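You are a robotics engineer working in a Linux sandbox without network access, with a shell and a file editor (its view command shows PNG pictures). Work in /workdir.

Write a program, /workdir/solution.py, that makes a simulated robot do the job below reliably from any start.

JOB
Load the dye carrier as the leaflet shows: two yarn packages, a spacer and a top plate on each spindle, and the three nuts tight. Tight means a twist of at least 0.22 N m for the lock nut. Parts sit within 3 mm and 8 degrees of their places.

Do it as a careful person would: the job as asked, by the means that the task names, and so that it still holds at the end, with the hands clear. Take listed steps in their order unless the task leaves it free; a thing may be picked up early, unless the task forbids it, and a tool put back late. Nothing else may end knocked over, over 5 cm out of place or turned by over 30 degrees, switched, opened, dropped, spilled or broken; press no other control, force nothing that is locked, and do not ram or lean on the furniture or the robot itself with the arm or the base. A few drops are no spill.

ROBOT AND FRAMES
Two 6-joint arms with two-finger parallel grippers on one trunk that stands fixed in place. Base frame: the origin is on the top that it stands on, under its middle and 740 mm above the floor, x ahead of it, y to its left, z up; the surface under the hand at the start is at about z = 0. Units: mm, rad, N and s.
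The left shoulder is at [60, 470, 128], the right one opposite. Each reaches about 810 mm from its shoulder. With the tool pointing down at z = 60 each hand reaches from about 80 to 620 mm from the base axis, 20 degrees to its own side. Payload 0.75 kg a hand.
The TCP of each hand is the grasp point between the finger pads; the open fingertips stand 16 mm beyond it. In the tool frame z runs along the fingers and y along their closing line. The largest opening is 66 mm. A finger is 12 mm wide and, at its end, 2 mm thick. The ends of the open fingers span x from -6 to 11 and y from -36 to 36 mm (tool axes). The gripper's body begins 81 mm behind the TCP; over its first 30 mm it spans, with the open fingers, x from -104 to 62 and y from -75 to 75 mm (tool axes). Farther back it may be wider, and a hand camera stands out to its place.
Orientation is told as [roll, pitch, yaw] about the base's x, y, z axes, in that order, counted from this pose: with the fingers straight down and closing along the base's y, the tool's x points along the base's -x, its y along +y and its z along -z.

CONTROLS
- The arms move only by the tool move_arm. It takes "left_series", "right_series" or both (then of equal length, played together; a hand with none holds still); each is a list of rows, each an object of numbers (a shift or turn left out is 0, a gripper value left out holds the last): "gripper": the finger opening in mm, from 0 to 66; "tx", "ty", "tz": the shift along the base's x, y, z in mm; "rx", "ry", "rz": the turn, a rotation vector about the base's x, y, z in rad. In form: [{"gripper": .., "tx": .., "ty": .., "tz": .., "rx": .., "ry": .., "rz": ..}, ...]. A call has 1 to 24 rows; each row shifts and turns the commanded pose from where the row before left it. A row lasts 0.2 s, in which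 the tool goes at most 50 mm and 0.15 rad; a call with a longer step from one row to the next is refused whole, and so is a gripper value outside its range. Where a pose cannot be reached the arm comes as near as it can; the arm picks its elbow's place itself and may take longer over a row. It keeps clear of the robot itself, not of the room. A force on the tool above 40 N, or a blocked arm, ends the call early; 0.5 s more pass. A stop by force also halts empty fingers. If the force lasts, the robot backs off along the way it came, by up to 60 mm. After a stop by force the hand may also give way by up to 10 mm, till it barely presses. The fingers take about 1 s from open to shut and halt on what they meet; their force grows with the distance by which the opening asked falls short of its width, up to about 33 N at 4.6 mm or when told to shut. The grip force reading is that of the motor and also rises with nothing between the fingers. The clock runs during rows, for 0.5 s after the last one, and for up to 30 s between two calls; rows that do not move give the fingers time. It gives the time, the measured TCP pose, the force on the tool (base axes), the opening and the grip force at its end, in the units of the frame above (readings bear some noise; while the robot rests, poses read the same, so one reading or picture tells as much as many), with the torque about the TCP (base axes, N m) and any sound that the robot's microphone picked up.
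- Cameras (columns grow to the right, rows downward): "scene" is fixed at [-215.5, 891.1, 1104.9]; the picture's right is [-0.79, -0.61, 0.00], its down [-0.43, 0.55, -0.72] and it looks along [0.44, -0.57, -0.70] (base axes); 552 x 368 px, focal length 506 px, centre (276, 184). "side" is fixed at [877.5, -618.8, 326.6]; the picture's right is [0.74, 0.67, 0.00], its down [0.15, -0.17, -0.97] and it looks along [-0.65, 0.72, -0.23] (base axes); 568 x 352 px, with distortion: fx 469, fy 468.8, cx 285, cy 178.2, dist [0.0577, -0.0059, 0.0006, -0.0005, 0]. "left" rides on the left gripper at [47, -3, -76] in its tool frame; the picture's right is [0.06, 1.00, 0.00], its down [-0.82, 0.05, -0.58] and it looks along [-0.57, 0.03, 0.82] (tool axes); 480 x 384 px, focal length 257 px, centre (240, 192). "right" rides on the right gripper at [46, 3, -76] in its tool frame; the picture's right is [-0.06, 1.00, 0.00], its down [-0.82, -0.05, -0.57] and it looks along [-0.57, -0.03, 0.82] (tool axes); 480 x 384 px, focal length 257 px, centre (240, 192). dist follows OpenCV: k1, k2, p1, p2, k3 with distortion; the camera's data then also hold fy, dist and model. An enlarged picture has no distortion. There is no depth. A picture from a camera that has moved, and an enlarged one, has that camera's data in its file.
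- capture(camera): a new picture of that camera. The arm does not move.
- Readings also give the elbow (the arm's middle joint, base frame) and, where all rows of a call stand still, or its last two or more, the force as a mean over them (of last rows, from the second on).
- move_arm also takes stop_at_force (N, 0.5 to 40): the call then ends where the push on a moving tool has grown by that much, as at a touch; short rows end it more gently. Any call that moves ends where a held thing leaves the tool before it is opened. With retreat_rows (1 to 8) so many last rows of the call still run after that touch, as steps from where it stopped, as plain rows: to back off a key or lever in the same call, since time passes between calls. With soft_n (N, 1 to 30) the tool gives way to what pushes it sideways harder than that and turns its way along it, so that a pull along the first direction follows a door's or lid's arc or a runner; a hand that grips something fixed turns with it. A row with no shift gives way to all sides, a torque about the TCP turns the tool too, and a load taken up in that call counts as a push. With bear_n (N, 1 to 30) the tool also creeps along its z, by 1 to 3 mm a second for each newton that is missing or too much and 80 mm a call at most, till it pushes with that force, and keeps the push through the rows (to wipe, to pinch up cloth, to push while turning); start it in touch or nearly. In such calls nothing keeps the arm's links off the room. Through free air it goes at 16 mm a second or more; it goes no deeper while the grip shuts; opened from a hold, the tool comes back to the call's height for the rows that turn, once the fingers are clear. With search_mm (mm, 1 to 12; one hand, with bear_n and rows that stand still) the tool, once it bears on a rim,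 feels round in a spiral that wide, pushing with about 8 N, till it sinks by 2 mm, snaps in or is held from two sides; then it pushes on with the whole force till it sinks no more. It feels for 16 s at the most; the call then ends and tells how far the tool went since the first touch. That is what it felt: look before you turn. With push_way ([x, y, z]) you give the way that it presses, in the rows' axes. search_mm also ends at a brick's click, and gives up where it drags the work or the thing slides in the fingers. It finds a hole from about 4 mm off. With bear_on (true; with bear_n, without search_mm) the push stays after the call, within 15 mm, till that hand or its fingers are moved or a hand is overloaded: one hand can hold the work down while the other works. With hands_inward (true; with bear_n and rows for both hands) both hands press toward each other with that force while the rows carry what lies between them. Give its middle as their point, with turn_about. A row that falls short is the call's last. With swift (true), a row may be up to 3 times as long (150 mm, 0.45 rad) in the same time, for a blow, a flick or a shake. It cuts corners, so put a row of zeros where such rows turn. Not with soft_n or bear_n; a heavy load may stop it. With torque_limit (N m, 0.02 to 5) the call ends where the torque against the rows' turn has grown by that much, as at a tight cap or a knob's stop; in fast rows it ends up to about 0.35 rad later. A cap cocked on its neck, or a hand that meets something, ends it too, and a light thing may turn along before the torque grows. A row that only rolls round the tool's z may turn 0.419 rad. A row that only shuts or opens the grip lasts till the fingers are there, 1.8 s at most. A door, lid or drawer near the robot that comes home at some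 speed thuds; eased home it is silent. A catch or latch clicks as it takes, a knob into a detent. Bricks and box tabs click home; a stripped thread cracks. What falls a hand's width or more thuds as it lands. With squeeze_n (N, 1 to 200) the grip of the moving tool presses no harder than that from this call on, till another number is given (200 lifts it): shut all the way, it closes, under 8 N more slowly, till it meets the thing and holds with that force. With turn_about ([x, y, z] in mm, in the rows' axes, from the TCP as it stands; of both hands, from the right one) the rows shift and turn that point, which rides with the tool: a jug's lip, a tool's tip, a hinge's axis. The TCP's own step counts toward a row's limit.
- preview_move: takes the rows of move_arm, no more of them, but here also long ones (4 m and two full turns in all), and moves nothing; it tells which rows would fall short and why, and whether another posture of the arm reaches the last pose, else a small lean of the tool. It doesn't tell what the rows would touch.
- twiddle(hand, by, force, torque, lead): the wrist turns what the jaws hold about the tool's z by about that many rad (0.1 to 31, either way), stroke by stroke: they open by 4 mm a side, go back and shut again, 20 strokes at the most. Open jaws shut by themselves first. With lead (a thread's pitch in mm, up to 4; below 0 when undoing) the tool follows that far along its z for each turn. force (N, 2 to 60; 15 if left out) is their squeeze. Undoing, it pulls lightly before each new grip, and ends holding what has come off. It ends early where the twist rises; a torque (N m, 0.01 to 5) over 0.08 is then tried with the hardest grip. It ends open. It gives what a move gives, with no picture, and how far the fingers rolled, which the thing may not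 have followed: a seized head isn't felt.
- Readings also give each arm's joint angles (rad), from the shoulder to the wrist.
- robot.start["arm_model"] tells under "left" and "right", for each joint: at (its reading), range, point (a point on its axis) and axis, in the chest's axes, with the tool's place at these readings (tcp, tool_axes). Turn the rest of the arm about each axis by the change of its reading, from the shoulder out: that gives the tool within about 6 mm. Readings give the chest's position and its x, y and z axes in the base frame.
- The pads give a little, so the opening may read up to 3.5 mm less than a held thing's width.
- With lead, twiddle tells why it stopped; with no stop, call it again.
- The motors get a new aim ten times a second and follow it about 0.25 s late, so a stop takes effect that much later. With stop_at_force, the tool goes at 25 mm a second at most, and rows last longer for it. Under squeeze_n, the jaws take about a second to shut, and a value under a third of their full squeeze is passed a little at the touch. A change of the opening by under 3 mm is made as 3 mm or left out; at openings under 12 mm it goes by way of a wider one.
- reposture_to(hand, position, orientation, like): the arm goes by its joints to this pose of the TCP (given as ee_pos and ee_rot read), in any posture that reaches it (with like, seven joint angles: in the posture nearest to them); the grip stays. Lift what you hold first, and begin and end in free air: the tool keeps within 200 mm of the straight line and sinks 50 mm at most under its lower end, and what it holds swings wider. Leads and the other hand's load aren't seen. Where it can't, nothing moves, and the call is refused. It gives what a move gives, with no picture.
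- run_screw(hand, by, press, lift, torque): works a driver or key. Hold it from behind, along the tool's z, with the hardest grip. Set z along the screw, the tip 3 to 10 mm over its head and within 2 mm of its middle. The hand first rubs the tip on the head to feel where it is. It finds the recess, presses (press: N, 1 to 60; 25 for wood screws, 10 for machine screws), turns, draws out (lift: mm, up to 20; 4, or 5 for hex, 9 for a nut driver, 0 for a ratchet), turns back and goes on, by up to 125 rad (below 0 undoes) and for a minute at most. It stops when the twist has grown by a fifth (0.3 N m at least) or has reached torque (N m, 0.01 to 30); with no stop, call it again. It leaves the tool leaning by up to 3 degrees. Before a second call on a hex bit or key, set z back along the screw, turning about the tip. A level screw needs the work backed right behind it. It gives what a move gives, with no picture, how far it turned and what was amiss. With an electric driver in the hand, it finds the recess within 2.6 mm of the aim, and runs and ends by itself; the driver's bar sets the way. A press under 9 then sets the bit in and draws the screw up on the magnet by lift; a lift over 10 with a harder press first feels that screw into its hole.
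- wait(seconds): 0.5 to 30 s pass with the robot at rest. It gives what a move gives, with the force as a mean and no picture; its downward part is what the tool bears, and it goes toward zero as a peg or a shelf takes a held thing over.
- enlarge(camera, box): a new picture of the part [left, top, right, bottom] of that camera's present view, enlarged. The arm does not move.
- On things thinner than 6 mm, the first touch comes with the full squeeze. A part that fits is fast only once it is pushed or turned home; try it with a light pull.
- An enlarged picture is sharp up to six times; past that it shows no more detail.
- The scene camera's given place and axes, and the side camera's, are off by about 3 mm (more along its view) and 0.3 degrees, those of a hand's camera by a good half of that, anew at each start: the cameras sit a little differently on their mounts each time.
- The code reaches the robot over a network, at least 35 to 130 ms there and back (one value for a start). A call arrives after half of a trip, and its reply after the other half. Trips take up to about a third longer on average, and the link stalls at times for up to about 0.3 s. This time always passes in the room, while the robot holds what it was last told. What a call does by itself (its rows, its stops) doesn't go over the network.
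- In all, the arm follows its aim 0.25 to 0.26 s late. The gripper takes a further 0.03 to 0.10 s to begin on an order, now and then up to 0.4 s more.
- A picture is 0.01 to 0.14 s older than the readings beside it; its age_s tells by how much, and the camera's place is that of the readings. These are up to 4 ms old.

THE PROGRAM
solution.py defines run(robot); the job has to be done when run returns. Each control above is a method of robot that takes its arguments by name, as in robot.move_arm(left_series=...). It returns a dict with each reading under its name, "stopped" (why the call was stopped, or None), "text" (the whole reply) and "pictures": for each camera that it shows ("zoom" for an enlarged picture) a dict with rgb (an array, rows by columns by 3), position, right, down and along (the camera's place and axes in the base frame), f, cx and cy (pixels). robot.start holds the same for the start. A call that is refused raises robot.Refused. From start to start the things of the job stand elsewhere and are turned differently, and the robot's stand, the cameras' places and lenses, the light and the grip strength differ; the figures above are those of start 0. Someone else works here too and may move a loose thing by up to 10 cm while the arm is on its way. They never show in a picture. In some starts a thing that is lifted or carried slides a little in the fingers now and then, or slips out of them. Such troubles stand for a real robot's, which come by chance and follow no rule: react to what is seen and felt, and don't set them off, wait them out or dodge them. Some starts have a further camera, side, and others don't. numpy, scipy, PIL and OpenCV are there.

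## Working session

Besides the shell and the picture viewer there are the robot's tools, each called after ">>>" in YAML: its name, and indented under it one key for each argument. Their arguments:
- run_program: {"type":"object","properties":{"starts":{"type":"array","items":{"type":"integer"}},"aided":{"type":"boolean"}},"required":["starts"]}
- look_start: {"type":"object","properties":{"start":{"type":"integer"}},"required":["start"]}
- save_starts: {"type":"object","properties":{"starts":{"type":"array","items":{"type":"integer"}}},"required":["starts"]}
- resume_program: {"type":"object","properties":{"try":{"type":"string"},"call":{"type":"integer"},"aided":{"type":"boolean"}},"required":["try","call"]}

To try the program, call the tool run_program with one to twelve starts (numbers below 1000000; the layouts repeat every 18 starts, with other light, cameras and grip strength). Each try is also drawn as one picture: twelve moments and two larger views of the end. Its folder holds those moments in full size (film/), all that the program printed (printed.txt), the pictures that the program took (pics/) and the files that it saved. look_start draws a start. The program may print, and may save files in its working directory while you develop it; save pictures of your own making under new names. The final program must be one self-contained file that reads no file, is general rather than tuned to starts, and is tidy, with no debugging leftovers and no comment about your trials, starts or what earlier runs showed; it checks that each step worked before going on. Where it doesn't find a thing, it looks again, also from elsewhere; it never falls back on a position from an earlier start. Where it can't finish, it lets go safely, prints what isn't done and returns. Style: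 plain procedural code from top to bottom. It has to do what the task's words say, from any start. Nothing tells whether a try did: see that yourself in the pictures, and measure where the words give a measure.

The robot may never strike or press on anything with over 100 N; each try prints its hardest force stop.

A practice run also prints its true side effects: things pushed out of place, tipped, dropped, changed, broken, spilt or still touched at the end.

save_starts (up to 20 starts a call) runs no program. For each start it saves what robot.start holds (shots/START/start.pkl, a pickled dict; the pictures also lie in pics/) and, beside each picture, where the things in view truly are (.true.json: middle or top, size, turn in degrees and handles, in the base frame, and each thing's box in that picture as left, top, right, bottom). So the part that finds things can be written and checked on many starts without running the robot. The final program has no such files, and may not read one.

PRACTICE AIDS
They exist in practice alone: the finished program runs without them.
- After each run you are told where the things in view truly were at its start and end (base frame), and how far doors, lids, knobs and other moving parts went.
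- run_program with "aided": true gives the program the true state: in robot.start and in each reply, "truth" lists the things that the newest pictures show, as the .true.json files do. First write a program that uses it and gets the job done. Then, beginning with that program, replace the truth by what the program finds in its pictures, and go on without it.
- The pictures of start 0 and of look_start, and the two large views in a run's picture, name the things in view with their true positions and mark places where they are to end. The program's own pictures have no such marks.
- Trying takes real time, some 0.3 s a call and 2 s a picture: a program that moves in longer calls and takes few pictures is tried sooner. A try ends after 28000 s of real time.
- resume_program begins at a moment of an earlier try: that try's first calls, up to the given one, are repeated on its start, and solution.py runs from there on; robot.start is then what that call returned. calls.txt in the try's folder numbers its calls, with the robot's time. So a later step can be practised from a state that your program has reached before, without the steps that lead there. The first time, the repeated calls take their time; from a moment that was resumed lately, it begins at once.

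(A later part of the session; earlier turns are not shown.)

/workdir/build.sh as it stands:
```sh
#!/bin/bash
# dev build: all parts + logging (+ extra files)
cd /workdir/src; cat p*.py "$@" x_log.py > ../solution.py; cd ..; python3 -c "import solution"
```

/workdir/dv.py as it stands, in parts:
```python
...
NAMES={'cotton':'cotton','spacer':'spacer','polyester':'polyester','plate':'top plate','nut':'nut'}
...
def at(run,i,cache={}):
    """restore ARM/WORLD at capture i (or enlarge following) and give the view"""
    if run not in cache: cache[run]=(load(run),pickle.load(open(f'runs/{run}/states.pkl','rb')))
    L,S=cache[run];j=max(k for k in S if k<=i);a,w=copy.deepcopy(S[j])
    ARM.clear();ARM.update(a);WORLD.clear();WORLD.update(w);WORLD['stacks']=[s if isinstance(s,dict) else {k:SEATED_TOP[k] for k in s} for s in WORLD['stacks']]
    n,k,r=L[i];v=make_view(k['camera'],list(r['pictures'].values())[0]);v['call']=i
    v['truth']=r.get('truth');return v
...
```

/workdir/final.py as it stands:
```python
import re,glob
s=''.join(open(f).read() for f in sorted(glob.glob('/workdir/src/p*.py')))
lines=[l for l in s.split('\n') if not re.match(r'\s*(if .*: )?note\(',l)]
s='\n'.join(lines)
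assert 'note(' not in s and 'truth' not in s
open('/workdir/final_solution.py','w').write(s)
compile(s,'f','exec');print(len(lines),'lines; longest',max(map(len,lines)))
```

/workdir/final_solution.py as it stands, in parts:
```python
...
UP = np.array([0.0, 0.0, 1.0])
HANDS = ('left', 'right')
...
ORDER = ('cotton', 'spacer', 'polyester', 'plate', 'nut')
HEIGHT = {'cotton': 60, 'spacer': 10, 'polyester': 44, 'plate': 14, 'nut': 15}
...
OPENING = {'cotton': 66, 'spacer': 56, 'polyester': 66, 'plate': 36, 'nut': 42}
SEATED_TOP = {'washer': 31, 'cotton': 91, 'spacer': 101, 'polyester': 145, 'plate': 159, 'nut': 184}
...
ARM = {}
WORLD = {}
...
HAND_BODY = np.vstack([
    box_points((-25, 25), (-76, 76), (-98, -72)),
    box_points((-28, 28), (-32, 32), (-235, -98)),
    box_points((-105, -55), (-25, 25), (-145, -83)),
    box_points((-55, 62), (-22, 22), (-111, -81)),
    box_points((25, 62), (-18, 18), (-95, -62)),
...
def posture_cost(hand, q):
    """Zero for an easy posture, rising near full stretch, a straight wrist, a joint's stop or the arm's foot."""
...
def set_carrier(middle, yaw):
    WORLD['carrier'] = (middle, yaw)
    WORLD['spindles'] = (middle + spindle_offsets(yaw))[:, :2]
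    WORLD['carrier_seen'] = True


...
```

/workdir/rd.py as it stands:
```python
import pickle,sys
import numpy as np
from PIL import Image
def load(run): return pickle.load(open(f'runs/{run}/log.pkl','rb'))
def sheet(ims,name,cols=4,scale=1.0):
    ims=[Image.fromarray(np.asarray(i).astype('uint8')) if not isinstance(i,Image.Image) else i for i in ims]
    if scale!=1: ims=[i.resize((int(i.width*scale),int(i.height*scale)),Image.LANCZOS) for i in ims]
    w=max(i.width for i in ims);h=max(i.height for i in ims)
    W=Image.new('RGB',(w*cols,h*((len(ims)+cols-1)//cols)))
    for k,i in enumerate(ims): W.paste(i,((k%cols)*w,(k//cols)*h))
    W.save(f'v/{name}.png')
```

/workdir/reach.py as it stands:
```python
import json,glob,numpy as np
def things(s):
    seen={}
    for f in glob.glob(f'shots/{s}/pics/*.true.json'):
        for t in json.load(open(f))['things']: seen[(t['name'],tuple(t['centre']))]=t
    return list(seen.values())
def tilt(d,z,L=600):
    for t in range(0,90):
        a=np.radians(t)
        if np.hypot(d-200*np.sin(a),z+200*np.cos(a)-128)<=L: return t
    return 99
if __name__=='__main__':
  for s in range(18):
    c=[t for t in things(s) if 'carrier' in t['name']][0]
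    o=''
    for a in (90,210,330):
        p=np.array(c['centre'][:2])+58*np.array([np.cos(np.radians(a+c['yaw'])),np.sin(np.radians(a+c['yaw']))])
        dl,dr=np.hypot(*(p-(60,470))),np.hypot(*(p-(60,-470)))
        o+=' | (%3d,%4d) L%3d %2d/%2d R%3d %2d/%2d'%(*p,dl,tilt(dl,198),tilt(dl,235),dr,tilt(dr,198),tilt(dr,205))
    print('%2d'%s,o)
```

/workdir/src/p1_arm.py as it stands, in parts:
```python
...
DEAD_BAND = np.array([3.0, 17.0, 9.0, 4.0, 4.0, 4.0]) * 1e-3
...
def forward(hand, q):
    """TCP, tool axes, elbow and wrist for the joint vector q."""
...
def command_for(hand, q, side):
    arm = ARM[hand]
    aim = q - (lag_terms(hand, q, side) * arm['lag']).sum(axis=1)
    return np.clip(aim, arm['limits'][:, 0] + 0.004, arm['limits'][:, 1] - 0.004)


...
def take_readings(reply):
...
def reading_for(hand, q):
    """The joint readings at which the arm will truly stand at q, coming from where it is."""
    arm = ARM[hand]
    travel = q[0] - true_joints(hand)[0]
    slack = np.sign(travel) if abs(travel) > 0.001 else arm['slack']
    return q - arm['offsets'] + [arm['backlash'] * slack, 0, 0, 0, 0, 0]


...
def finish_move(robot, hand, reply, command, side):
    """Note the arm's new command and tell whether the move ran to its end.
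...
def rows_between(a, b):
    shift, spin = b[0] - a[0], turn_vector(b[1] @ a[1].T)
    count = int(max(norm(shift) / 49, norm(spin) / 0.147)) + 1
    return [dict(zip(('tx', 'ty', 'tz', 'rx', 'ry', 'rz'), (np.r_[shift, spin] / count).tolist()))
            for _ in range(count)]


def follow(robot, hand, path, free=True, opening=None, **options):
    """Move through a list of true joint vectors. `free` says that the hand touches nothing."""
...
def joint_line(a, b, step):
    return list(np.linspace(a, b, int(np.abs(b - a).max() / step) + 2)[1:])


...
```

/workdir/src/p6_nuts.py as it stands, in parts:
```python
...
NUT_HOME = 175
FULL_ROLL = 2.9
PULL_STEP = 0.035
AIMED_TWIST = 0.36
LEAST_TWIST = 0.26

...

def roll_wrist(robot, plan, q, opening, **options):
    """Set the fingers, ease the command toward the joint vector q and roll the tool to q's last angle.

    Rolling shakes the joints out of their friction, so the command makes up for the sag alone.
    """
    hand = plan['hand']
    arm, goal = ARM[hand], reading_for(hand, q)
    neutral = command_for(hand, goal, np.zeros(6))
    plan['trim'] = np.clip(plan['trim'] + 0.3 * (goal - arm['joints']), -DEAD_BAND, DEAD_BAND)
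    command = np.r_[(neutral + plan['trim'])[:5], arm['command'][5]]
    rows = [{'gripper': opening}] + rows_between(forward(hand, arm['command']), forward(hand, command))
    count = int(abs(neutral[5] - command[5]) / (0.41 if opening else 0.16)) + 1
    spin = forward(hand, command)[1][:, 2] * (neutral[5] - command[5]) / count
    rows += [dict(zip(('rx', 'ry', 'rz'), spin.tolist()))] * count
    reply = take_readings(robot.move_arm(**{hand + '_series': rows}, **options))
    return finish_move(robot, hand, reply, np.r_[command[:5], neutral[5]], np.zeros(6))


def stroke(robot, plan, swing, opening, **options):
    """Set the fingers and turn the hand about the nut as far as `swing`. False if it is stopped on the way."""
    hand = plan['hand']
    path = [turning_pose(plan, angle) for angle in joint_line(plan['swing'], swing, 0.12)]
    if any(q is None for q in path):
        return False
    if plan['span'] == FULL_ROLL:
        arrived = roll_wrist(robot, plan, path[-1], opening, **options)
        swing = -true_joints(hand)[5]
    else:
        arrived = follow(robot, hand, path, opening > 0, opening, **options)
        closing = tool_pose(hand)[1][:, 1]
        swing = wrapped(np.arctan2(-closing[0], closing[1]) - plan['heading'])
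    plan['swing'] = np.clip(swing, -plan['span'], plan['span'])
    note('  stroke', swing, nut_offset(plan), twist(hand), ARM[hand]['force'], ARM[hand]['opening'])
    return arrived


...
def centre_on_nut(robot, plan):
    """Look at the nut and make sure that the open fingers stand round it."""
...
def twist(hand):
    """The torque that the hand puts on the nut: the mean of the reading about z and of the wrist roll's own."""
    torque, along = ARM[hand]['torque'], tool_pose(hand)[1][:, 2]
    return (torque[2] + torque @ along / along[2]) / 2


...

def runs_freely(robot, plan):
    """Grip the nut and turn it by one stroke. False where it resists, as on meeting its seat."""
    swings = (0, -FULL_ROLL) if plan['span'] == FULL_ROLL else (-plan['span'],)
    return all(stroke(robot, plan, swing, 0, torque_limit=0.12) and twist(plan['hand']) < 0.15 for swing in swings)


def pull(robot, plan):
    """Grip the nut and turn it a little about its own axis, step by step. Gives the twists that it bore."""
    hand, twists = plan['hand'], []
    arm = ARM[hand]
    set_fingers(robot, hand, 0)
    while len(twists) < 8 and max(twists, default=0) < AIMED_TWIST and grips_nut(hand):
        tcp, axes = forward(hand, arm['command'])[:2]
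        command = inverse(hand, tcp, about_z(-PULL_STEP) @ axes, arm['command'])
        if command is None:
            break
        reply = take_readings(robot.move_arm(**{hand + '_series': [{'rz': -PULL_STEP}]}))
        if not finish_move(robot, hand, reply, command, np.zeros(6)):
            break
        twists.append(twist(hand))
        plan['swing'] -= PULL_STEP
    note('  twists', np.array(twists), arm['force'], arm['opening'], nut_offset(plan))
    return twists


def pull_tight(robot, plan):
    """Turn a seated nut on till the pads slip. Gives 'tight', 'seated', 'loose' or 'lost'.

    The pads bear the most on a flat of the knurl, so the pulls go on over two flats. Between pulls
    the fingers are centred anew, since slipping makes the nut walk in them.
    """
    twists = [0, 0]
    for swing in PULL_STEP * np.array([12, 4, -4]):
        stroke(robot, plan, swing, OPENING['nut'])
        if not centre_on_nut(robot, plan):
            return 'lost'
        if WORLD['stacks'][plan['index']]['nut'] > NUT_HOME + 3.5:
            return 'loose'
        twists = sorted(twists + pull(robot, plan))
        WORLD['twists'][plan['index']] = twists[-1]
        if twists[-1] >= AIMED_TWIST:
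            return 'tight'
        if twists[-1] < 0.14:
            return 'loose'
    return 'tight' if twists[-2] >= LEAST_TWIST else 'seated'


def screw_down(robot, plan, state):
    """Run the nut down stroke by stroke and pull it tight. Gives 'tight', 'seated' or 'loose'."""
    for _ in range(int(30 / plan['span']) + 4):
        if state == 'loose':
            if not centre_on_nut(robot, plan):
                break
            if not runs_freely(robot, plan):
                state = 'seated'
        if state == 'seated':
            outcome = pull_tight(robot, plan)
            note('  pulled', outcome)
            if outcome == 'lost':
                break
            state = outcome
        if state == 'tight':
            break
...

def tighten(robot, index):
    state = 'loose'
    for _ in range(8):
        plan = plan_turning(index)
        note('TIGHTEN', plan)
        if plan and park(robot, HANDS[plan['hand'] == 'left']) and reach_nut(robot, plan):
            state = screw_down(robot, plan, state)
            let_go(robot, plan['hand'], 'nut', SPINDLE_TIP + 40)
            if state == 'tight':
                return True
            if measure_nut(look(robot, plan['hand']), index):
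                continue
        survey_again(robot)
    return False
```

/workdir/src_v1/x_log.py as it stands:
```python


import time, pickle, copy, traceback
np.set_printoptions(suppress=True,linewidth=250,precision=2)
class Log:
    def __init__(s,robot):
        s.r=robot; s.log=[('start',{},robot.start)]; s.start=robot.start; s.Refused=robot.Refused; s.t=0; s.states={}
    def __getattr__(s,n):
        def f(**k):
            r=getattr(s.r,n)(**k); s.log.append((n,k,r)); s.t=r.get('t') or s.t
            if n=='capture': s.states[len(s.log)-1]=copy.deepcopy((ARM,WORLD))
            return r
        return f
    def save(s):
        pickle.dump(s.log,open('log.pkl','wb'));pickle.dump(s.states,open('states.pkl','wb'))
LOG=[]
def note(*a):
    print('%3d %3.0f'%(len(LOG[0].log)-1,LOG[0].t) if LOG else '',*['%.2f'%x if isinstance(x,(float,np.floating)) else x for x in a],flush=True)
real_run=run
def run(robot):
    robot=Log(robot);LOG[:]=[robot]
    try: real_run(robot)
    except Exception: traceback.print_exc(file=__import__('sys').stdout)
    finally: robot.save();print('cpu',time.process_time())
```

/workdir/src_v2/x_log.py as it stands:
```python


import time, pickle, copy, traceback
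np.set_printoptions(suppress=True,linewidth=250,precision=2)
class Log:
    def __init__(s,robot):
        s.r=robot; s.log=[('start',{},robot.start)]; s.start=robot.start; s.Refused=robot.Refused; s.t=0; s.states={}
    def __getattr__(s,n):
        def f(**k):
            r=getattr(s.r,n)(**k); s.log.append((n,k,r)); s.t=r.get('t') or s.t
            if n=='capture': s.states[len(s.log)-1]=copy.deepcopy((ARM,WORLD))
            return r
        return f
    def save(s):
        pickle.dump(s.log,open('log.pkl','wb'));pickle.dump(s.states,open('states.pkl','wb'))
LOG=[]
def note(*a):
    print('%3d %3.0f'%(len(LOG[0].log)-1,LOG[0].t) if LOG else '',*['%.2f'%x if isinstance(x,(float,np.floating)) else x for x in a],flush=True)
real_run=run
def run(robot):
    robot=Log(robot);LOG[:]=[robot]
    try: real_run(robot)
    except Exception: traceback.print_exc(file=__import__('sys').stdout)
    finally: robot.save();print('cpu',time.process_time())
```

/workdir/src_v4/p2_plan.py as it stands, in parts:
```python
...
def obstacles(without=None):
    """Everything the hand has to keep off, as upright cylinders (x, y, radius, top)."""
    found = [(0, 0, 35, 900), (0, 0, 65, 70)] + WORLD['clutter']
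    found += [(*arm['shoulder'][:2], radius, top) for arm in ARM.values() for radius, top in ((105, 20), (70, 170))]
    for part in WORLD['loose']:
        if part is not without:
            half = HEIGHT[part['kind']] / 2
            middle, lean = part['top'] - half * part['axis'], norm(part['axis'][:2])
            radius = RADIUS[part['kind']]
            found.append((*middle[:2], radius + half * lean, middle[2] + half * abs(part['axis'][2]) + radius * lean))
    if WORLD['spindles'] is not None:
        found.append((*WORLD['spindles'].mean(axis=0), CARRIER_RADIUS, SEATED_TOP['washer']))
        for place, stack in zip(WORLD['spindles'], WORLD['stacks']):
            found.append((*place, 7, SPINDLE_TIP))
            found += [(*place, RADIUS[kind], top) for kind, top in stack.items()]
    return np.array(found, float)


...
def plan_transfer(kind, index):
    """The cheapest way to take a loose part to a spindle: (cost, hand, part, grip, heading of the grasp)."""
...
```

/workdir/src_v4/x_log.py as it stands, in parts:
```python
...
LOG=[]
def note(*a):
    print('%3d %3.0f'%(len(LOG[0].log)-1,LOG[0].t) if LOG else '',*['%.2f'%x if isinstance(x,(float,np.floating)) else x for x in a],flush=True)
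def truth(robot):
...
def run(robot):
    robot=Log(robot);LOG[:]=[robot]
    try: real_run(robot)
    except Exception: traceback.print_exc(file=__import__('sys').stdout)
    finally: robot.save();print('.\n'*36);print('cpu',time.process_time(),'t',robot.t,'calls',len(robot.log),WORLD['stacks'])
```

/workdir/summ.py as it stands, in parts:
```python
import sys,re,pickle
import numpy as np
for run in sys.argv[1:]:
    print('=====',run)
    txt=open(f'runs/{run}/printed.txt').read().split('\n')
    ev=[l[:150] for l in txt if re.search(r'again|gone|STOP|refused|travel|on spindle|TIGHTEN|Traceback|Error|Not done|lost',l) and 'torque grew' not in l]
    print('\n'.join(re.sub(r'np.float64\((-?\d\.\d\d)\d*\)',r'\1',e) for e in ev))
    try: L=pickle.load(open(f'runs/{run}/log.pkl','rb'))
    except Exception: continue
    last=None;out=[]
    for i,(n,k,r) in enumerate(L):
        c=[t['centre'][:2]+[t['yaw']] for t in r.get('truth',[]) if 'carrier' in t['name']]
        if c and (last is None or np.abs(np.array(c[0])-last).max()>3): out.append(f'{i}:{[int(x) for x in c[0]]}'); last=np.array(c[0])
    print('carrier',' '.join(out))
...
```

```bash
cd /workdir; export PYTHONPATH=$PYTHONPATH:/workdir OMP_NUM_THREADS=1 OPENBLAS_NUM_THREADS=1; awk '($1>=98 && $1<=122) || ($1>=245 && $1<=266)|| ($1>=325 && $1<=345)' runs/023_start67/printed.txt | grep -v "flat\|fit\|carrier" | cut -c1-220; cat > t_b.py <<'E'
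from dv import *
L=load('023_start67');at('023_start67',104)
for i in (105,108,111,253,332):
    r=L[i][2];take_readings(r);q=ARM['left']['joints'];tcp,ax,el,wr=forward('left',q)
    body=HAND_BODY@ax.T+tcp-ARM['left']['shoulder']
    print(i,q,tcp,'wrist',wr,'elbow',el,'body min r',np.hypot(*body[:,:2].T).min().round(),'z',body[np.hypot(*body[:,:2].T).argmin()],posture_cost('left',q))
    print([l for l in r['text'].split('\n') if 'reach' in l][0][:300])
E
python3 t_b.py
```

```text
 98 142 LOAD cotton 2 15.90 left [125.08 304.58  61.13] 30.00 3.93
105 153 STOP left None ["left hand out of reach, approached as far as the arm can: row 4 (row 4: the arm would meet the robot's body; short by 4.0 mm and 0.0 rad)"]
106 154   at [-0.14 -0.17  6.79]
108 156 STOP left None ["left hand out of reach, approached as far as the arm can: row 3 (row 3: the arm would meet the robot's body; short by 4.0 mm and 0.0 rad)"]
109 157   at [0.41 1.19 7.5 ]
111 159 STOP left None ["left hand out of reach, approached as far as the arm can: row 2 (row 2: the arm would meet the robot's body; short by 6.0 mm and 0.0 rad)"]
112 160   at [-0.28  0.85  7.21]
114 162  pick again
114 162 LOAD cotton 2 15.91 left [125.5  304.33  60.43] 30.00 2.09
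121 171   at [-0.49 -0.32 -0.78]
122 173   width 52.30
245 360 LOAD polyester 0 3.61 left [230.05 398.59  51.12] 30.00 4.97
253 374 STOP left None ["left hand out of reach, approached as far as the arm can: row 3 (row 3: the arm would meet the robot's body; short by 4.0 mm and 0.0 rad)"]
254 375   at [-0.25 -0.94 12.3 ]
256 377  pick again
256 377 LOAD polyester 0 3.90 left [353.64 303.82  49.88] 30.00 4.97
263 387   at [ 0.56 -0.03  1.18]
264 389   width 51.90
325 464 LOAD polyester 2 4.03 left [229.27 399.7   50.62] 30.00 0.52
332 476 STOP left None ["left hand out of reach, approached as far as the arm can: row 3 (row 3: the arm would meet the robot's body; short by 3.0 mm and 0.0 rad)"]
333 477   at [-0.41 -0.59 10.81]
335 480  pick again
335 480 LOAD polyester 2 4.55 left [229.14 399.56  50.73] 30.00 2.75
342 489   at [-1.05  0.05 -0.21]
343 490   width 52.30
105 [-0.6  -0.39  2.67 -0.6   1.06 -0.99] [128.84 304.27  60.36] wrist [199.27 374.44 233.57] elbow [ 10.99 503.8  428.02] body min r 91.0 z [ 61.64 -66.96   8.32] 0
left hand out of reach, approached as far as the arm can: row 4 (row 4: the arm would meet the robot's body; short by 4.0 mm and 0.0 rad)
108 [-0.59 -0.4   2.67 -0.59  1.06 -0.98] [129.42 305.65  61.08] wrist [198.85 376.56 234.4 ] elbow [  8.45 504.87 427.47] body min r 90.0 z [ 61.82 -65.23   8.56] 0
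left hand out of reach, approached as far as the arm can: row 3 (row 3: the arm would meet the robot's body; short by 4.0 mm and 0.0 rad)
111 [-0.6  -0.4   2.67 -0.59  1.06 -0.99] [129.31 304.88  61.22] wrist [198.84 375.14 234.75] elbow [  9.19 504.89 427.6 ] body min r 91.0 z [ 61.7  -66.32   9.1 ] 0
left hand out of reach, approached as far as the arm can: row 2 (row 2: the arm would meet the robot's body; short by 6.0 mm and 0.0 rad)
253 [ 0.11 -0.45  2.7  -0.57  0.95 -1.34] [230.71 401.07  56.78] wrist [215.99 487.44 236.26] elbow [-16.57 461.75 424.  ] body min r 87.0 z [ 84.27 -21.49   7.91] 0
left hand out of reach, approached as far as the arm can: row 3 (row 3: the arm would meet the robot's body; short by 4.0 mm and 0.0 rad)
332 [-0.99 -0.4   2.69  0.62  0.99  1.32] [226.27 394.45  54.91] wrist [149.25 334.64 229.21] elbow [ 25.26 522.75 427.29] body min r 87.0 z [ 73.73 -47.     8.24] 0
left hand out of reach, approached as far as the arm can: row 3 (row 3: the arm would meet the robot's body; short by 3.0 mm and 0.0 rad)
```

```bash
cd /workdir; export PYTHONPATH=$PYTHONPATH:/workdir OMP_NUM_THREADS=1 OPENBLAS_NUM_THREADS=1; cat t_plan.py; cat > t_b2.py <<'E'
from dv import *
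at('023_start67',104)
out=[]
for run in ['023_start63','023_start67','023_start61','023_start56','022_start37','022_start41','022_start48','022_start51']:
    L=load(run)
    for i,(n,k,r) in enumerate(L):
        if n in('move_arm','reposture_to') and 'reach' not in r['text'] :
            take_readings(r)
            for h in HANDS:
                tcp,ax,el,wr=forward(h,ARM[h]['joints'])
                body=HAND_BODY@ax.T+tcp-ARM[h]['shoulder'];body=body[body[:,2]<42]
                if len(body):
                    rr=np.hypot(*body[:,:2].T)
                    if rr.min()<110: out.append((int(rr.min()),run[-2:],i,int(body[rr.argmin(),2])))
print(sorted(out)[:30])
E
python3 t_b2.py
```

```text
import solution as s,pickle,numpy as np,time
st=pickle.load(open('shots/6/start.pkl','rb'))
for h in s.HANDS:
    s.set_up_arm(st,h);p,R,e,w=s.forward(h,s.ARM[h]['joints']);print(p,st[h+'_ee_pos'],s.Rotation.from_matrix(R@s.FINGERS_DOWN).as_euler('xyz')*1000,st[h+'_ee_rot'],e,st[h+'_elbow'],(s.inverse(h,p,R)-s.ARM[h]['joints'])*1000,s.ARM[h]['lean'],s.ARM[h]['hand'])
print(s.grip_axes(0,.5))
from reach import things
NAMES={'cotton':'cotton','spacer':'spacer','polyester':'polyester','plate':'top plate','nut':'nut'}
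for k in range(18):
    T=things(k);c=[t for t in T if 'carrier' in t['name']][0]
    s.WORLD['loose']=[dict(kind=kk,top=np.array(t['centre'])+[0,0,s.HEIGHT[kk]/2],axis=s.UP) for kk in s.ORDER for t in T if NAMES[kk] in t['name']]
    s.WORLD['stacks']=[[],[],[]];o='';t0=time.time()
    s.WORLD['spindles']=np.array([c['centre'][:2]+58*s.about_z(np.radians(a+c['yaw']))[:2,0] for a in (90,210,330)])
    for kind in s.ORDER:
        for i in range(3):
            parts=[p for p in s.WORLD['loose'] if p['kind']==kind]
            pl=[s.plan_transfer(p,i) for p in parts];j=int(np.argmin([p[0] for p in pl]));c,h,t,hd=pl[j]
            low=s.plan_release(h,kind,i,t,s.top_in_tool(kind,t))[2]-s.SEATED_TOP[kind] if h else -1
            o+=' %s%s%2.0f/%2.0f/%2d'%(kind[:2],(h or '-')[0].upper(),np.degrees(t or 0),c,low)
            s.WORLD['loose']=[p for p in s.WORLD['loose'] if p is not parts[j]];s.WORLD['stacks'][i].append(kind)
    print(k,o,'%.0fs'%(time.time()-t0),flush=True)
[(86, '67', 254, 7), (86, '67', 255, 7), (87, '67', 250, 20), (87, '67', 329, 21), (87, '67', 333, 7), (87, '67', 334, 7), (89, '67', 109, 8), (90, '67', 102, 28), (90, '67', 112, 8), (90, '67', 113, 8), (91, '67', 106, 8), (91, '67', 107, 20), (91, '67', 110, 17), (106, '48', 517, -20), (106, '48', 518, -20)]
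```

```bash
cd /workdir; export PYTHONPATH=$PYTHONPATH:/workdir OMP_NUM_THREADS=1 OPENBLAS_NUM_THREADS=1; sed -i 's/((105, 20), (70, 170))/((105, 20), (92, 170))/' src/p2_plan.py; cat > t_plan2.py <<'E'
from dv import *
from reach import things
at('023_start67',42)
for k in range(int(sys.argv[1]),18,2):
    T=things(k);c=[t for t in T if 'carrier' in t['name']][0]
    WORLD['loose']=[dict(kind=kk,top=np.array(t['centre'])+[0,0,HEIGHT[kk]/2],axis=UP) for kk in ORDER for t in T if NAMES[kk] in t['name']]
    WORLD['stacks']=[{},{},{}];WORLD['rims']=np.zeros((0,4));WORLD['clutter']=[];o='';t0=time.time()
    set_carrier(np.r_[c['centre'][:2],0],np.radians((c['yaw']+90+60)%120-60))
    for kind in ORDER:
        for i in range(3):
            cost,hand,part,grip,hd=plan_transfer(kind,i)
            o+=' %s%s%2.0f'%(kind[:2],(hand or '-')[0].upper(),cost)
            WORLD['loose']=[p for p in WORLD['loose'] if p is not part];WORLD['stacks'][i][kind]=SEATED_TOP[kind]
    print(k,o,'%.0fs'%(time.time()-t0),flush=True)
E
(timeout 570 python3 t_plan2.py 0 & timeout 570 python3 t_plan2.py 1; wait)
```

```text
0  coL14 coL14 coL14 spR 8 spR14 spR 7 poL 4 poL 4 poL 4 plR 6 plR 4 plR 4 nuR 6 nuR 4 nuR 4 33s
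1  coL13 coL14 coL14 spR 7 spR 9 spR 7 poL 4 poL 4 poL 4 plR 3 plR 6 plR 4 nuR 4 nuR 6 nuR 4 39s
3  coL13 coL13 coL14 spR10 spR11 spR 7 poL 4 poL 4 poL 4 plR 5 plR 6 plR 4 nuR 6 nuR 6 nuR 5 33s
2  coL13 coL13 coL15 spR10 spR21 spR 7 poL 4 poL 4 poL 5 plR 6 plR 9 plR 4 nuR 8 nuR 9 nuR 4 39s
4  coL23 coL14 coL14 spR 6 spR 8 spR 7 poL 7 poL 4 poL 4 plR 4 plR 4 plR 4 nuR 4 nuR 4 nuR 4 36s
5  coL27 coL13 coL20 spR 9 spR 9 spR 7 poL11 poL 3 poL 6 plR 4 plR 6 plR 4 nuR 4 nuR 6 nuR 4 38s
6  coL13 coL13 coL15 spR 6 spL31 spR 8 poL 4 poL 5 poL 4 plR 3 plR19 plR 4 nuR 4 nuR20 nuR 4 28s
7  coL17 coL13 coL32 spR 7 spR 7 spR 7 poL 4 poL 4 poL25 plR 3 plR 3 plR 4 nuR 4 nuR 4 nuR 4 31s
8  coL14 coL13 coL15 spR 7 spR 9 spR 9 poL 4 poL 4 poL 6 plR 4 plR 4 plR 4 nuR 4 nuR 4 nuR 4 30s
9  coL23 coL13 coL22 spR11 spR 7 spR 7 poL 7 poL 3 poL 9 plR 7 plR 4 plR 4 nuR 8 nuR 4 nuR 4 29s
10  coL13 coL14 coL14 spR 9 spR11 spR 7 poL 4 poL 4 poL 6 plR 3 plR 4 plR 4 nuR 4 nuR 5 nuR 4 24s
11  coL13 coL13 coL15 spR 9 spR11 spR 7 poL 4 poL 4 poL 5 plR 4 plR 6 plR 4 nuR 5 nuR 6 nuR 4 26s
12  coL14 coL14 coL17 spR 6 spR10 spR 7 poL 4 poL 4 poL 8 plR 4 plR 5 plR 5 nuR 4 nuR 5 nuR48 34s
13  coL13 coL14 coL17 spR19 spR18 spR 7 poL 4 poL 4 poL 4 plR12 plR10 plR 4 nuR11 nuR10 nuR 4 39s
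14  coL15 coL13 coL14 spR 6 spR 8 spR 7 poL 5 poL 4 poL 4 plR 3 plR 3 plR 4 nuR 4 nuR 4 nuR 4 38s
15  coL29 coL14 coL28 spR 8 spR11 spR 6 poL14 poL 3 poL13 plR 5 plR 3 plR 4 nuR 6 nuR 4 nuR 4 40s
16  coL14 coL14 coL15 spR 7 spR 8 spR 7 poL 4 poL 4 poL 6 plR 4 plR 4 plR 4 nuR 4 nuR 5 nuR 4 38s
17  coL13 coL14 coL15 spR 7 spR 8 spR10 poL 4 poL 4 poL 6 plR 3 plR 3 plR 4 nuR 4 nuR 4 nuR 4 34s
```

```bash
cd /workdir; awk '($1>=729 && $1<=792)' runs/023_start61/printed.txt | grep -v "flat\|fit\|carrier " | cut -c1-100; awk '($1>=501 && $1<=565)' runs/023_start56/printed.txt | grep -v "flat\|fit\|carrier " | cut -c1-100
```

```text
729 1394 TIGHTEN {'hand': 'right', 'index': 2, 'tilt': np.float64(0.0), 'heading': np.float64(0.0), 
739 1411   offset [ 0.6   0.77 -1.32] [('dye ', [351.0, -54.0, 90.0], 169.0), ('lock', [341.0, -111.
740 1426   stroke 0.01 [ 1.92  0.14 -3.13] 0.06 [ 4.6  3.2 -6.9] 28.60
741 1432   stroke -2.89 [ 1.33 -1.19 -3.42] 0.06 [-2.4 -3.8 -5.4] 28.60
742 1436   stroke 2.88 [-1.71  1.17 -2.23] -0.01 [2.2 2.4 0.3] 41.70
744 1438   offset [-3.3   1.09 -0.69] [('dye ', [351.0, -55.0, 90.0], 168.0), ('lock', [339.0, -112.
746 1444   offset [-0.46  0.59  2.03] [('dye ', [351.0, -55.0, 90.0], 168.0), ('lock', [339.0, -112.
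747 1449   stroke 0.01 [1.5  0.61 2.03] 0.02 [ 4.1  4.2 -0.2] 28.90
748 1458   stroke -2.89 [ 0.53 -1.85  1.14] 0.04 [4.  3.9 2.4] 28.70
749 1462   stroke 2.89 [1.08 0.64 1.13] -0.00 [1.7 2.4 1.1] 41.80
751 1463   offset [-0.    0.71  1.96] [('dye ', [351.0, -56.0, 90.0], 168.0), ('lock', [339.0, -112.
752 1475   stroke 0.01 [1.88 1.4  1.5 ] 0.07 [4.  4.6 0.3] 28.70
753 1480   stroke -2.89 [ 1.59 -2.1   1.36] 0.09 [2.4 1.6 2.1] 28.70
754 1484   stroke 2.89 [0.93 2.15 0.45] 0.02 [2.1 3.1 1.8] 41.70
756 1485   offset [-0.28  3.06  1.91] [('dye ', [352.0, -57.0, 90.0], 166.0), ('lock', [338.0, -114.
757 1497   stroke 0.00 [1.54 1.46 0.26] 0.04 [ 6.3  5.  -0.1] 28.60
758 1504   stroke -2.88 [ 1.11 -1.39  0.13] 0.05 [3.5 1.3 2.5] 28.60
759 1508   stroke 2.89 [ 1.61  1.21 -2.58] 0.01 [-0.7 -0.8 -2.1] 41.50
761 1510   offset [ 0.25  1.56 -1.1 ] [('dye ', [353.0, -59.0, 90.0], 165.0), ('lock', [337.0, -115.
762 1521 STOP right stopped in row 14 (right hand): the torque grew by the amount asked; the command
763 1522   stroke 1.47 [ 0.27  1.19 -0.83] -0.02 [2.4 2.7 2. ] 28.90
764 1524   stroke 0.43 [-1.65 -2.34 -0.84] 0.04 [ 1.   0.8 -0.4] 41.80
766 1525   offset [-1.27 -2.77 -0.44] [('dye ', [353.0, -59.0, 90.0], 165.0), ('lock', [337.0, -115.
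775 1535   twists [0.04 0.05 0.08 0.05 0.08 0.06 0.06 0.06] [3.9 2.3 1. ] 28.60 [-1.76  1.13  0.16]
775 1535   pulled loose
776 1538   stroke 2.89 [2.2  2.13 0.15] 0.01 [-1.  -1.5 -0.7] 41.70
778 1539   offset [2.15 2.44 0.02] [('dye ', [353.0, -59.0, 90.0], 165.0), ('lock', [337.0, -115.0, 
779 1553   stroke 0.01 [ 1.45  2.25 -0.57] 0.07 [6.4 4.1 0.1] 28.60
780 1561   stroke -2.89 [ 4.95 -1.55 -1.36] 0.05 [-2.7 -7.9  0.1] 28.60
781 1566   stroke 2.89 [0.39 1.96 0.63] -0.01 [1.2 1.5 0.6] 41.70
783 1567   offset [-2.75  2.98  2.02] [('dye ', [355.0, -63.0, 90.0], 161.0), ('lock', [336.0, -118.
785 1575   offset [0.25 1.59 0.34] [('dye ', [355.0, -63.0, 90.0], 161.0), ('lock', [336.0, -118.0, 
786 1581   stroke 0.01 [1.61 1.6  0.02] 0.04 [ 2.5 -1.  -3.4] 28.60
787 1586   stroke -2.89 [ 2.52 -1.71  0.01] 0.04 [ 2.1 -2.   0.1] 28.60
788 1590   stroke 2.90 [0.58 2.63 0.31] -0.03 [1.  1.3 0. ] 41.70
790 1591   offset [-1.2   3.19  1.81] [('dye ', [356.0, -65.0, 90.0], 159.0), ('lock', [335.0, -120.
791 1602 STOP right stopped in row 16 (right hand): the torque grew by the amount asked; the command
792 1603   stroke 0.96 [-0.27  1.89  0.88] -0.02 [ 1.   3.2 -1.3] 28.60
501 783 TIGHTEN {'hand': 'left', 'index': 0, 'tilt': np.float64(0.0), 'heading': np.float64(0.0), 's
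513 804   offset [-1.11 -1.91 -1.04] [('dye ', [302.0, 82.0, 90.0], -91.0), ('lock', [272.0, 33.0, 1
514 811   stroke 0.02 [-0.93 -0.17 -0.59] 0.06 [ 0.6 -2.2 -0.2] 28.50
515 818   stroke -2.89 [-0.36  0.65 -1.56] 0.03 [ 0.6 -1.3 -0.9] 28.50
516 822   stroke 2.89 [ 0.38  0.43 -0.66] 0.00 [-2.5  3.4 -2.2] 41.50
518 824   offset [-0.12  0.18  1.26] [('dye ', [302.0, 83.0, 90.0], -91.0), ('lock', [272.0, 33.0, 1
519 832   stroke 0.01 [-1.32 -0.78  0.62] 0.04 [ 0.9 -1.1  2.2] 28.50
520 837 STOP left stopped in row 15 (left hand): the torque grew by the amount asked; the commanded 
521 838   stroke -1.83 [-1.58  0.84  1.08] 0.04 [-1.4  0.6 -0.8] 28.50
522 840   stroke 0.41 [-0.27 -0.54  1.98] 0.02 [ 1.5 -0.6  0.4] 41.50
524 841   offset [-0.64  0.96  3.03] [('dye ', [302.0, 83.0, 90.0], -91.0), ('lock', [272.0, 33.0, 1
524 841   pulled loose
525 845   stroke 2.90 [-0.12 -0.92  0.93] -0.01 [-1.5  1.1 -1.8] 41.50
527 846   offset [-0.01 -0.44  1.  ] [('dye ', [302.0, 83.0, 90.0], -91.0), ('lock', [272.0, 33.0, 1
528 856   stroke 0.01 [-0.56 -0.38  0.65] 0.04 [-1.5  1.4  0.2] 28.50
529 862   stroke -2.90 [-0.65  0.64 -0.36] 0.06 [ 1.1 -2.3  6.9] 28.50
530 866   stroke 2.89 [-0.66  0.34 -1.56] 0.01 [ 1.7 -1.2  0.6] 42.50
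532 867   offset [ 0.29  0.1  -0.17] [('dye ', [302.0, 83.0, 90.0], -91.0), ('lock', [272.0, 33.0, 1
533 874   stroke 0.01 [-1.7  -0.18 -0.17] 0.06 [-5.2  6.6  0.1] 28.80
534 880   stroke -2.89 [-0.98  0.56 -0.66] 0.05 [-2.5  3.2 -2.6] 28.80
535 884   stroke 2.89 [-1.03  0.65  1.14] -0.01 [ 1.8 -2.5  0.9] 41.90
537 885   offset [-1.01  0.84  2.23] [('dye ', [302.0, 83.0, 90.0], -91.0), ('lock', [272.0, 33.0, 1
538 893   stroke 0.01 [-2.12 -1.01  1.51] 0.04 [-2.4  4.4  1.9] 28.50
539 898   stroke -2.90 [-1.71  0.16  0.62] 0.08 [0.6 0.4 0.5] 28.50
540 902   stroke 2.88 [-1.18 -0.57  0.62] -0.00 [-1.2  1.6 -2.1] 41.50
542 904   offset [-1.33 -0.85  2.29] [('dye ', [302.0, 83.0, 90.0], -91.0), ('lock', [272.0, 33.0, 1
543 910   stroke 0.01 [-1.93 -0.3   2.14] 0.04 [-1.4  2.   1.6] 28.50
544 915   stroke -2.89 [-1.66  0.28  0.91] 0.07 [ 5.6 -7.8  9.2] 28.50
545 919   stroke 2.88 [-1.03 -1.34  0.57] -0.01 [ 3.2 -3.5  2.2] 41.50
547 920   offset [-0.84 -1.29  1.32] [('dye ', [302.0, 83.0, 90.0], -91.0), ('lock', [272.0, 33.0, 1
548 926 STOP left stopped in row 12 (left hand): the torque grew by the amount asked; the commanded 
549 926   stroke 1.51 [ 0.3  -0.34  0.43] -0.00 [-1.   1.8 -4.4] 28.80
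550 928   stroke 0.43 [-1.04 -0.01  0.72] 0.02 [0.  0.5 1.3] 41.90
552 929   offset [-0.86  0.56  0.49] [('dye ', [302.0, 83.0, 90.0], -91.0), ('lock', [272.0, 33.0, 1
561 938   twists [0.07 0.02 0.07 0.04 0.03 0.08 0.05 0.08] [0.5 0.  7.9] 28.50 [-0.56  0.03  0.49]
561 938   pulled loose
562 941   stroke 2.89 [1.17 0.67 0.49] 0.00 [-3.2  4.4 -1.7] 41.50
564 942   offset [1.44 0.85 0.73] [('dye ', [302.0, 83.0, 90.0], -91.0), ('lock', [272.0, 33.0, 176.
565 949   stroke 0.01 [ 0.14 -0.76 -0.54] 0.13 [ 0.6 -0.9  3. ] 28.80
```

```bash
cd /workdir; export PYTHONPATH=$PYTHONPATH:/workdir; python3 - <<'E'
s=open('src/p6_nuts.py').read()
def cut(a,b,new):
    global s
    i=s.index(a);j=s.index(b);s=s[:i]+new+s[j:]
cut('def roll_wrist','def stroke','''def roll_wrist(robot, plan, q, opening, **options):
    """Roll the tool to the last angle of q; given an opening, first set the fingers and ease the arm toward q.

    Rolling shakes the joints out of their friction, so the command makes up for the sag alone.
    """
    hand = plan['hand']
    arm, goal = ARM[hand], reading_for(hand, q)
    neutral, command, rows = command_for(hand, goal, np.zeros(6)), arm['command'], []
    if opening is not None:
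        command = np.r_[(neutral + plan['trim'])[:5], command[5]]
        rows = [{'gripper': opening}] + rows_between(forward(hand, arm['command']), forward(hand, command))
    angle = neutral[5] - command[5]
    count = int(abs(angle) / 0.41) + 1
    spin = forward(hand, command)[1][:, 2] * angle / count
    rows += [dict(zip(('rx', 'ry', 'rz'), spin.tolist()))] * count
    reply = take_readings(robot.move_arm(**{hand + '_series': rows}, **options))
    if opening and abs(angle) > 2:
        plan['trim'] = np.clip(plan['trim'] + 0.5 * (goal - arm['joints']), -DEAD_BAND, DEAD_BAND)
    return finish_move(robot, hand, reply, np.r_[command[:5], neutral[5]], np.zeros(6))


''')
s=s.replace("follow(robot, hand, path, opening > 0, opening, **options)","follow(robot, hand, path, bool(opening), opening, **options)")
cut('def runs_freely','def pull(','''def near_seat(index):
    return WORLD['stacks'][index]['nut'] < NUT_HOME + 3.5


def runs_freely(robot, plan):
    """Grip the nut and turn it by one stroke. False where it resists, as on meeting its seat.

    Near the seat the wrist rolls in short steps, so that the twist is felt before the pads slip.
    """
    step, limit = 2 * np.pi, 0.2
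    if near_seat(plan['index']):
        step, limit = (0.3, 0.2) if plan['span'] == FULL_ROLL else (step, 0.12)
    for count, swing in enumerate(joint_line(plan['swing'], -plan['span'], step)):
        if not stroke(robot, plan, swing, None if count else 0, torque_limit=limit) or twist(plan['hand']) > FREE_TWIST:
            return False
    return True


''')
cut('def pull_tight','def tighten','''def pull_tight(robot, plan):
    """Turn a seated nut on till the pads slip. Gives 'tight', 'seated' or 'loose'.

    The pads bear the most on a flat of the knurl, so the pulls go on over several flats. Between
    pulls the fingers are centred anew, since slipping makes the nut walk in them.
    """
    twists = [0, 0]
    for swing in PULL_STEP * np.array([12, 4, -4, 10, 2, -6]):
        stroke(robot, plan, swing, OPENING['nut'])
        if not centre_on_nut(robot, plan):
            return 'seated'
        if not near_seat(plan['index']):
            return 'loose'
        twists = sorted(twists + pull(robot, plan))
        WORLD['twists'][plan['index']] = twists[-1]
        if twists[-1] >= AIMED_TWIST:
            return 'tight'
        if twists[-1] < FREE_TWIST:
            return 'loose'
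    return 'tight' if twists[-2] >= LEAST_TWIST else 'seated'


def screw_down(robot, plan, state):
    """Run the nut down stroke by stroke and pull it tight. Gives 'tight', 'seated' or 'loose'."""
    for _ in range(int(30 / plan['span']) + 4):
        if state == 'loose' and not centre_on_nut(robot, plan):
            break
        if state == 'seated' or not runs_freely(robot, plan):
            state = pull_tight(robot, plan)
            note('  pulled', state)
            if state != 'loose':
                break
        stroke(robot, plan, plan['span'], OPENING['nut'])
    return state


''')
s=s.replace("PULL_STEP = 0.035\n","PULL_STEP = 0.035\nFREE_TWIST = 0.14\n")
open('src/p6_nuts.py','w').write(s)
E
python3 final.py; ./build.sh; sed -n '/^def stroke/,/^def nut_offset/p' src/p6_nuts.py
```

```text
1594 lines; longest 120
def stroke(robot, plan, swing, opening, **options):
    """Set the fingers and turn the hand about the nut as far as `swing`. False if it is stopped on the way."""
    hand = plan['hand']
    path = [turning_pose(plan, angle) for angle in joint_line(plan['swing'], swing, 0.12)]
    if any(q is None for q in path):
        return False
    if plan['span'] == FULL_ROLL:
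        arrived = roll_wrist(robot, plan, path[-1], opening, **options)
        swing = -true_joints(hand)[5]
    else:
        arrived = follow(robot, hand, path, bool(opening), opening, **options)
        closing = tool_pose(hand)[1][:, 1]
        swing = wrapped(np.arctan2(-closing[0], closing[1]) - plan['heading'])
    plan['swing'] = np.clip(swing, -plan['span'], plan['span'])
    note('  stroke', swing, nut_offset(plan), twist(hand), ARM[hand]['force'], ARM[hand]['opening'])
    return arrived


def nut_offset(plan):
```

```bash
cd /workdir; export PYTHONPATH=$PYTHONPATH:/workdir; python3 - <<'E'
s=open('src/x_log.py').read()
s=s.replace("for x in a],flush=True)","for x in a],flush=True,file=LOG[1])")
s=s.replace("LOG[:]=[robot]","LOG[:]=[robot,open('notes.txt','w')]")
s=s.replace("print('.\\n'*36);print('cpu',time.process_time(),'t',robot.t,'calls',len(robot.log),WORLD['stacks'])","print('cpu',round(time.process_time()))")
open('src/x_log.py','w').write(s)
s=open('summ.py').read()
s=s.replace("txt=open(f'runs/{run}/printed.txt').read().split('\\n')","txt=open(f'runs/{run}/notes.txt').read().split('\\n')")
s=s.replace("again|gone|STOP|refused|travel|on spindle|TIGHTEN|Traceback|Error|Not done|lost","again|gone|STOP|on spindle|TIGHTEN|pulled")
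s=s.replace("ev=[l[:150] for","ev=[re.sub(r\"; the commanded.*|np.float64|'heading.*|'\",'',l)[:110] for")
open('summ.py','w').write(s)
E
tail -8 src/x_log.py; ./build.sh
```

```text
    for n,k,r in robot.log[::-1]:
        if 'truth' in r: return [(t['name'][:4],t['centre'],t['yaw']) for t in r['truth'] if 'carrier' in t['name'] or ('nut' in t['name'] and t['centre'][2]>100)]
real_run=run
def run(robot):
    robot=Log(robot);LOG[:]=[robot,open('notes.txt','w')]
    try: real_run(robot)
    except Exception: traceback.print_exc(file=__import__('sys').stdout)
    finally: robot.save();print('cpu',round(time.process_time()))
```

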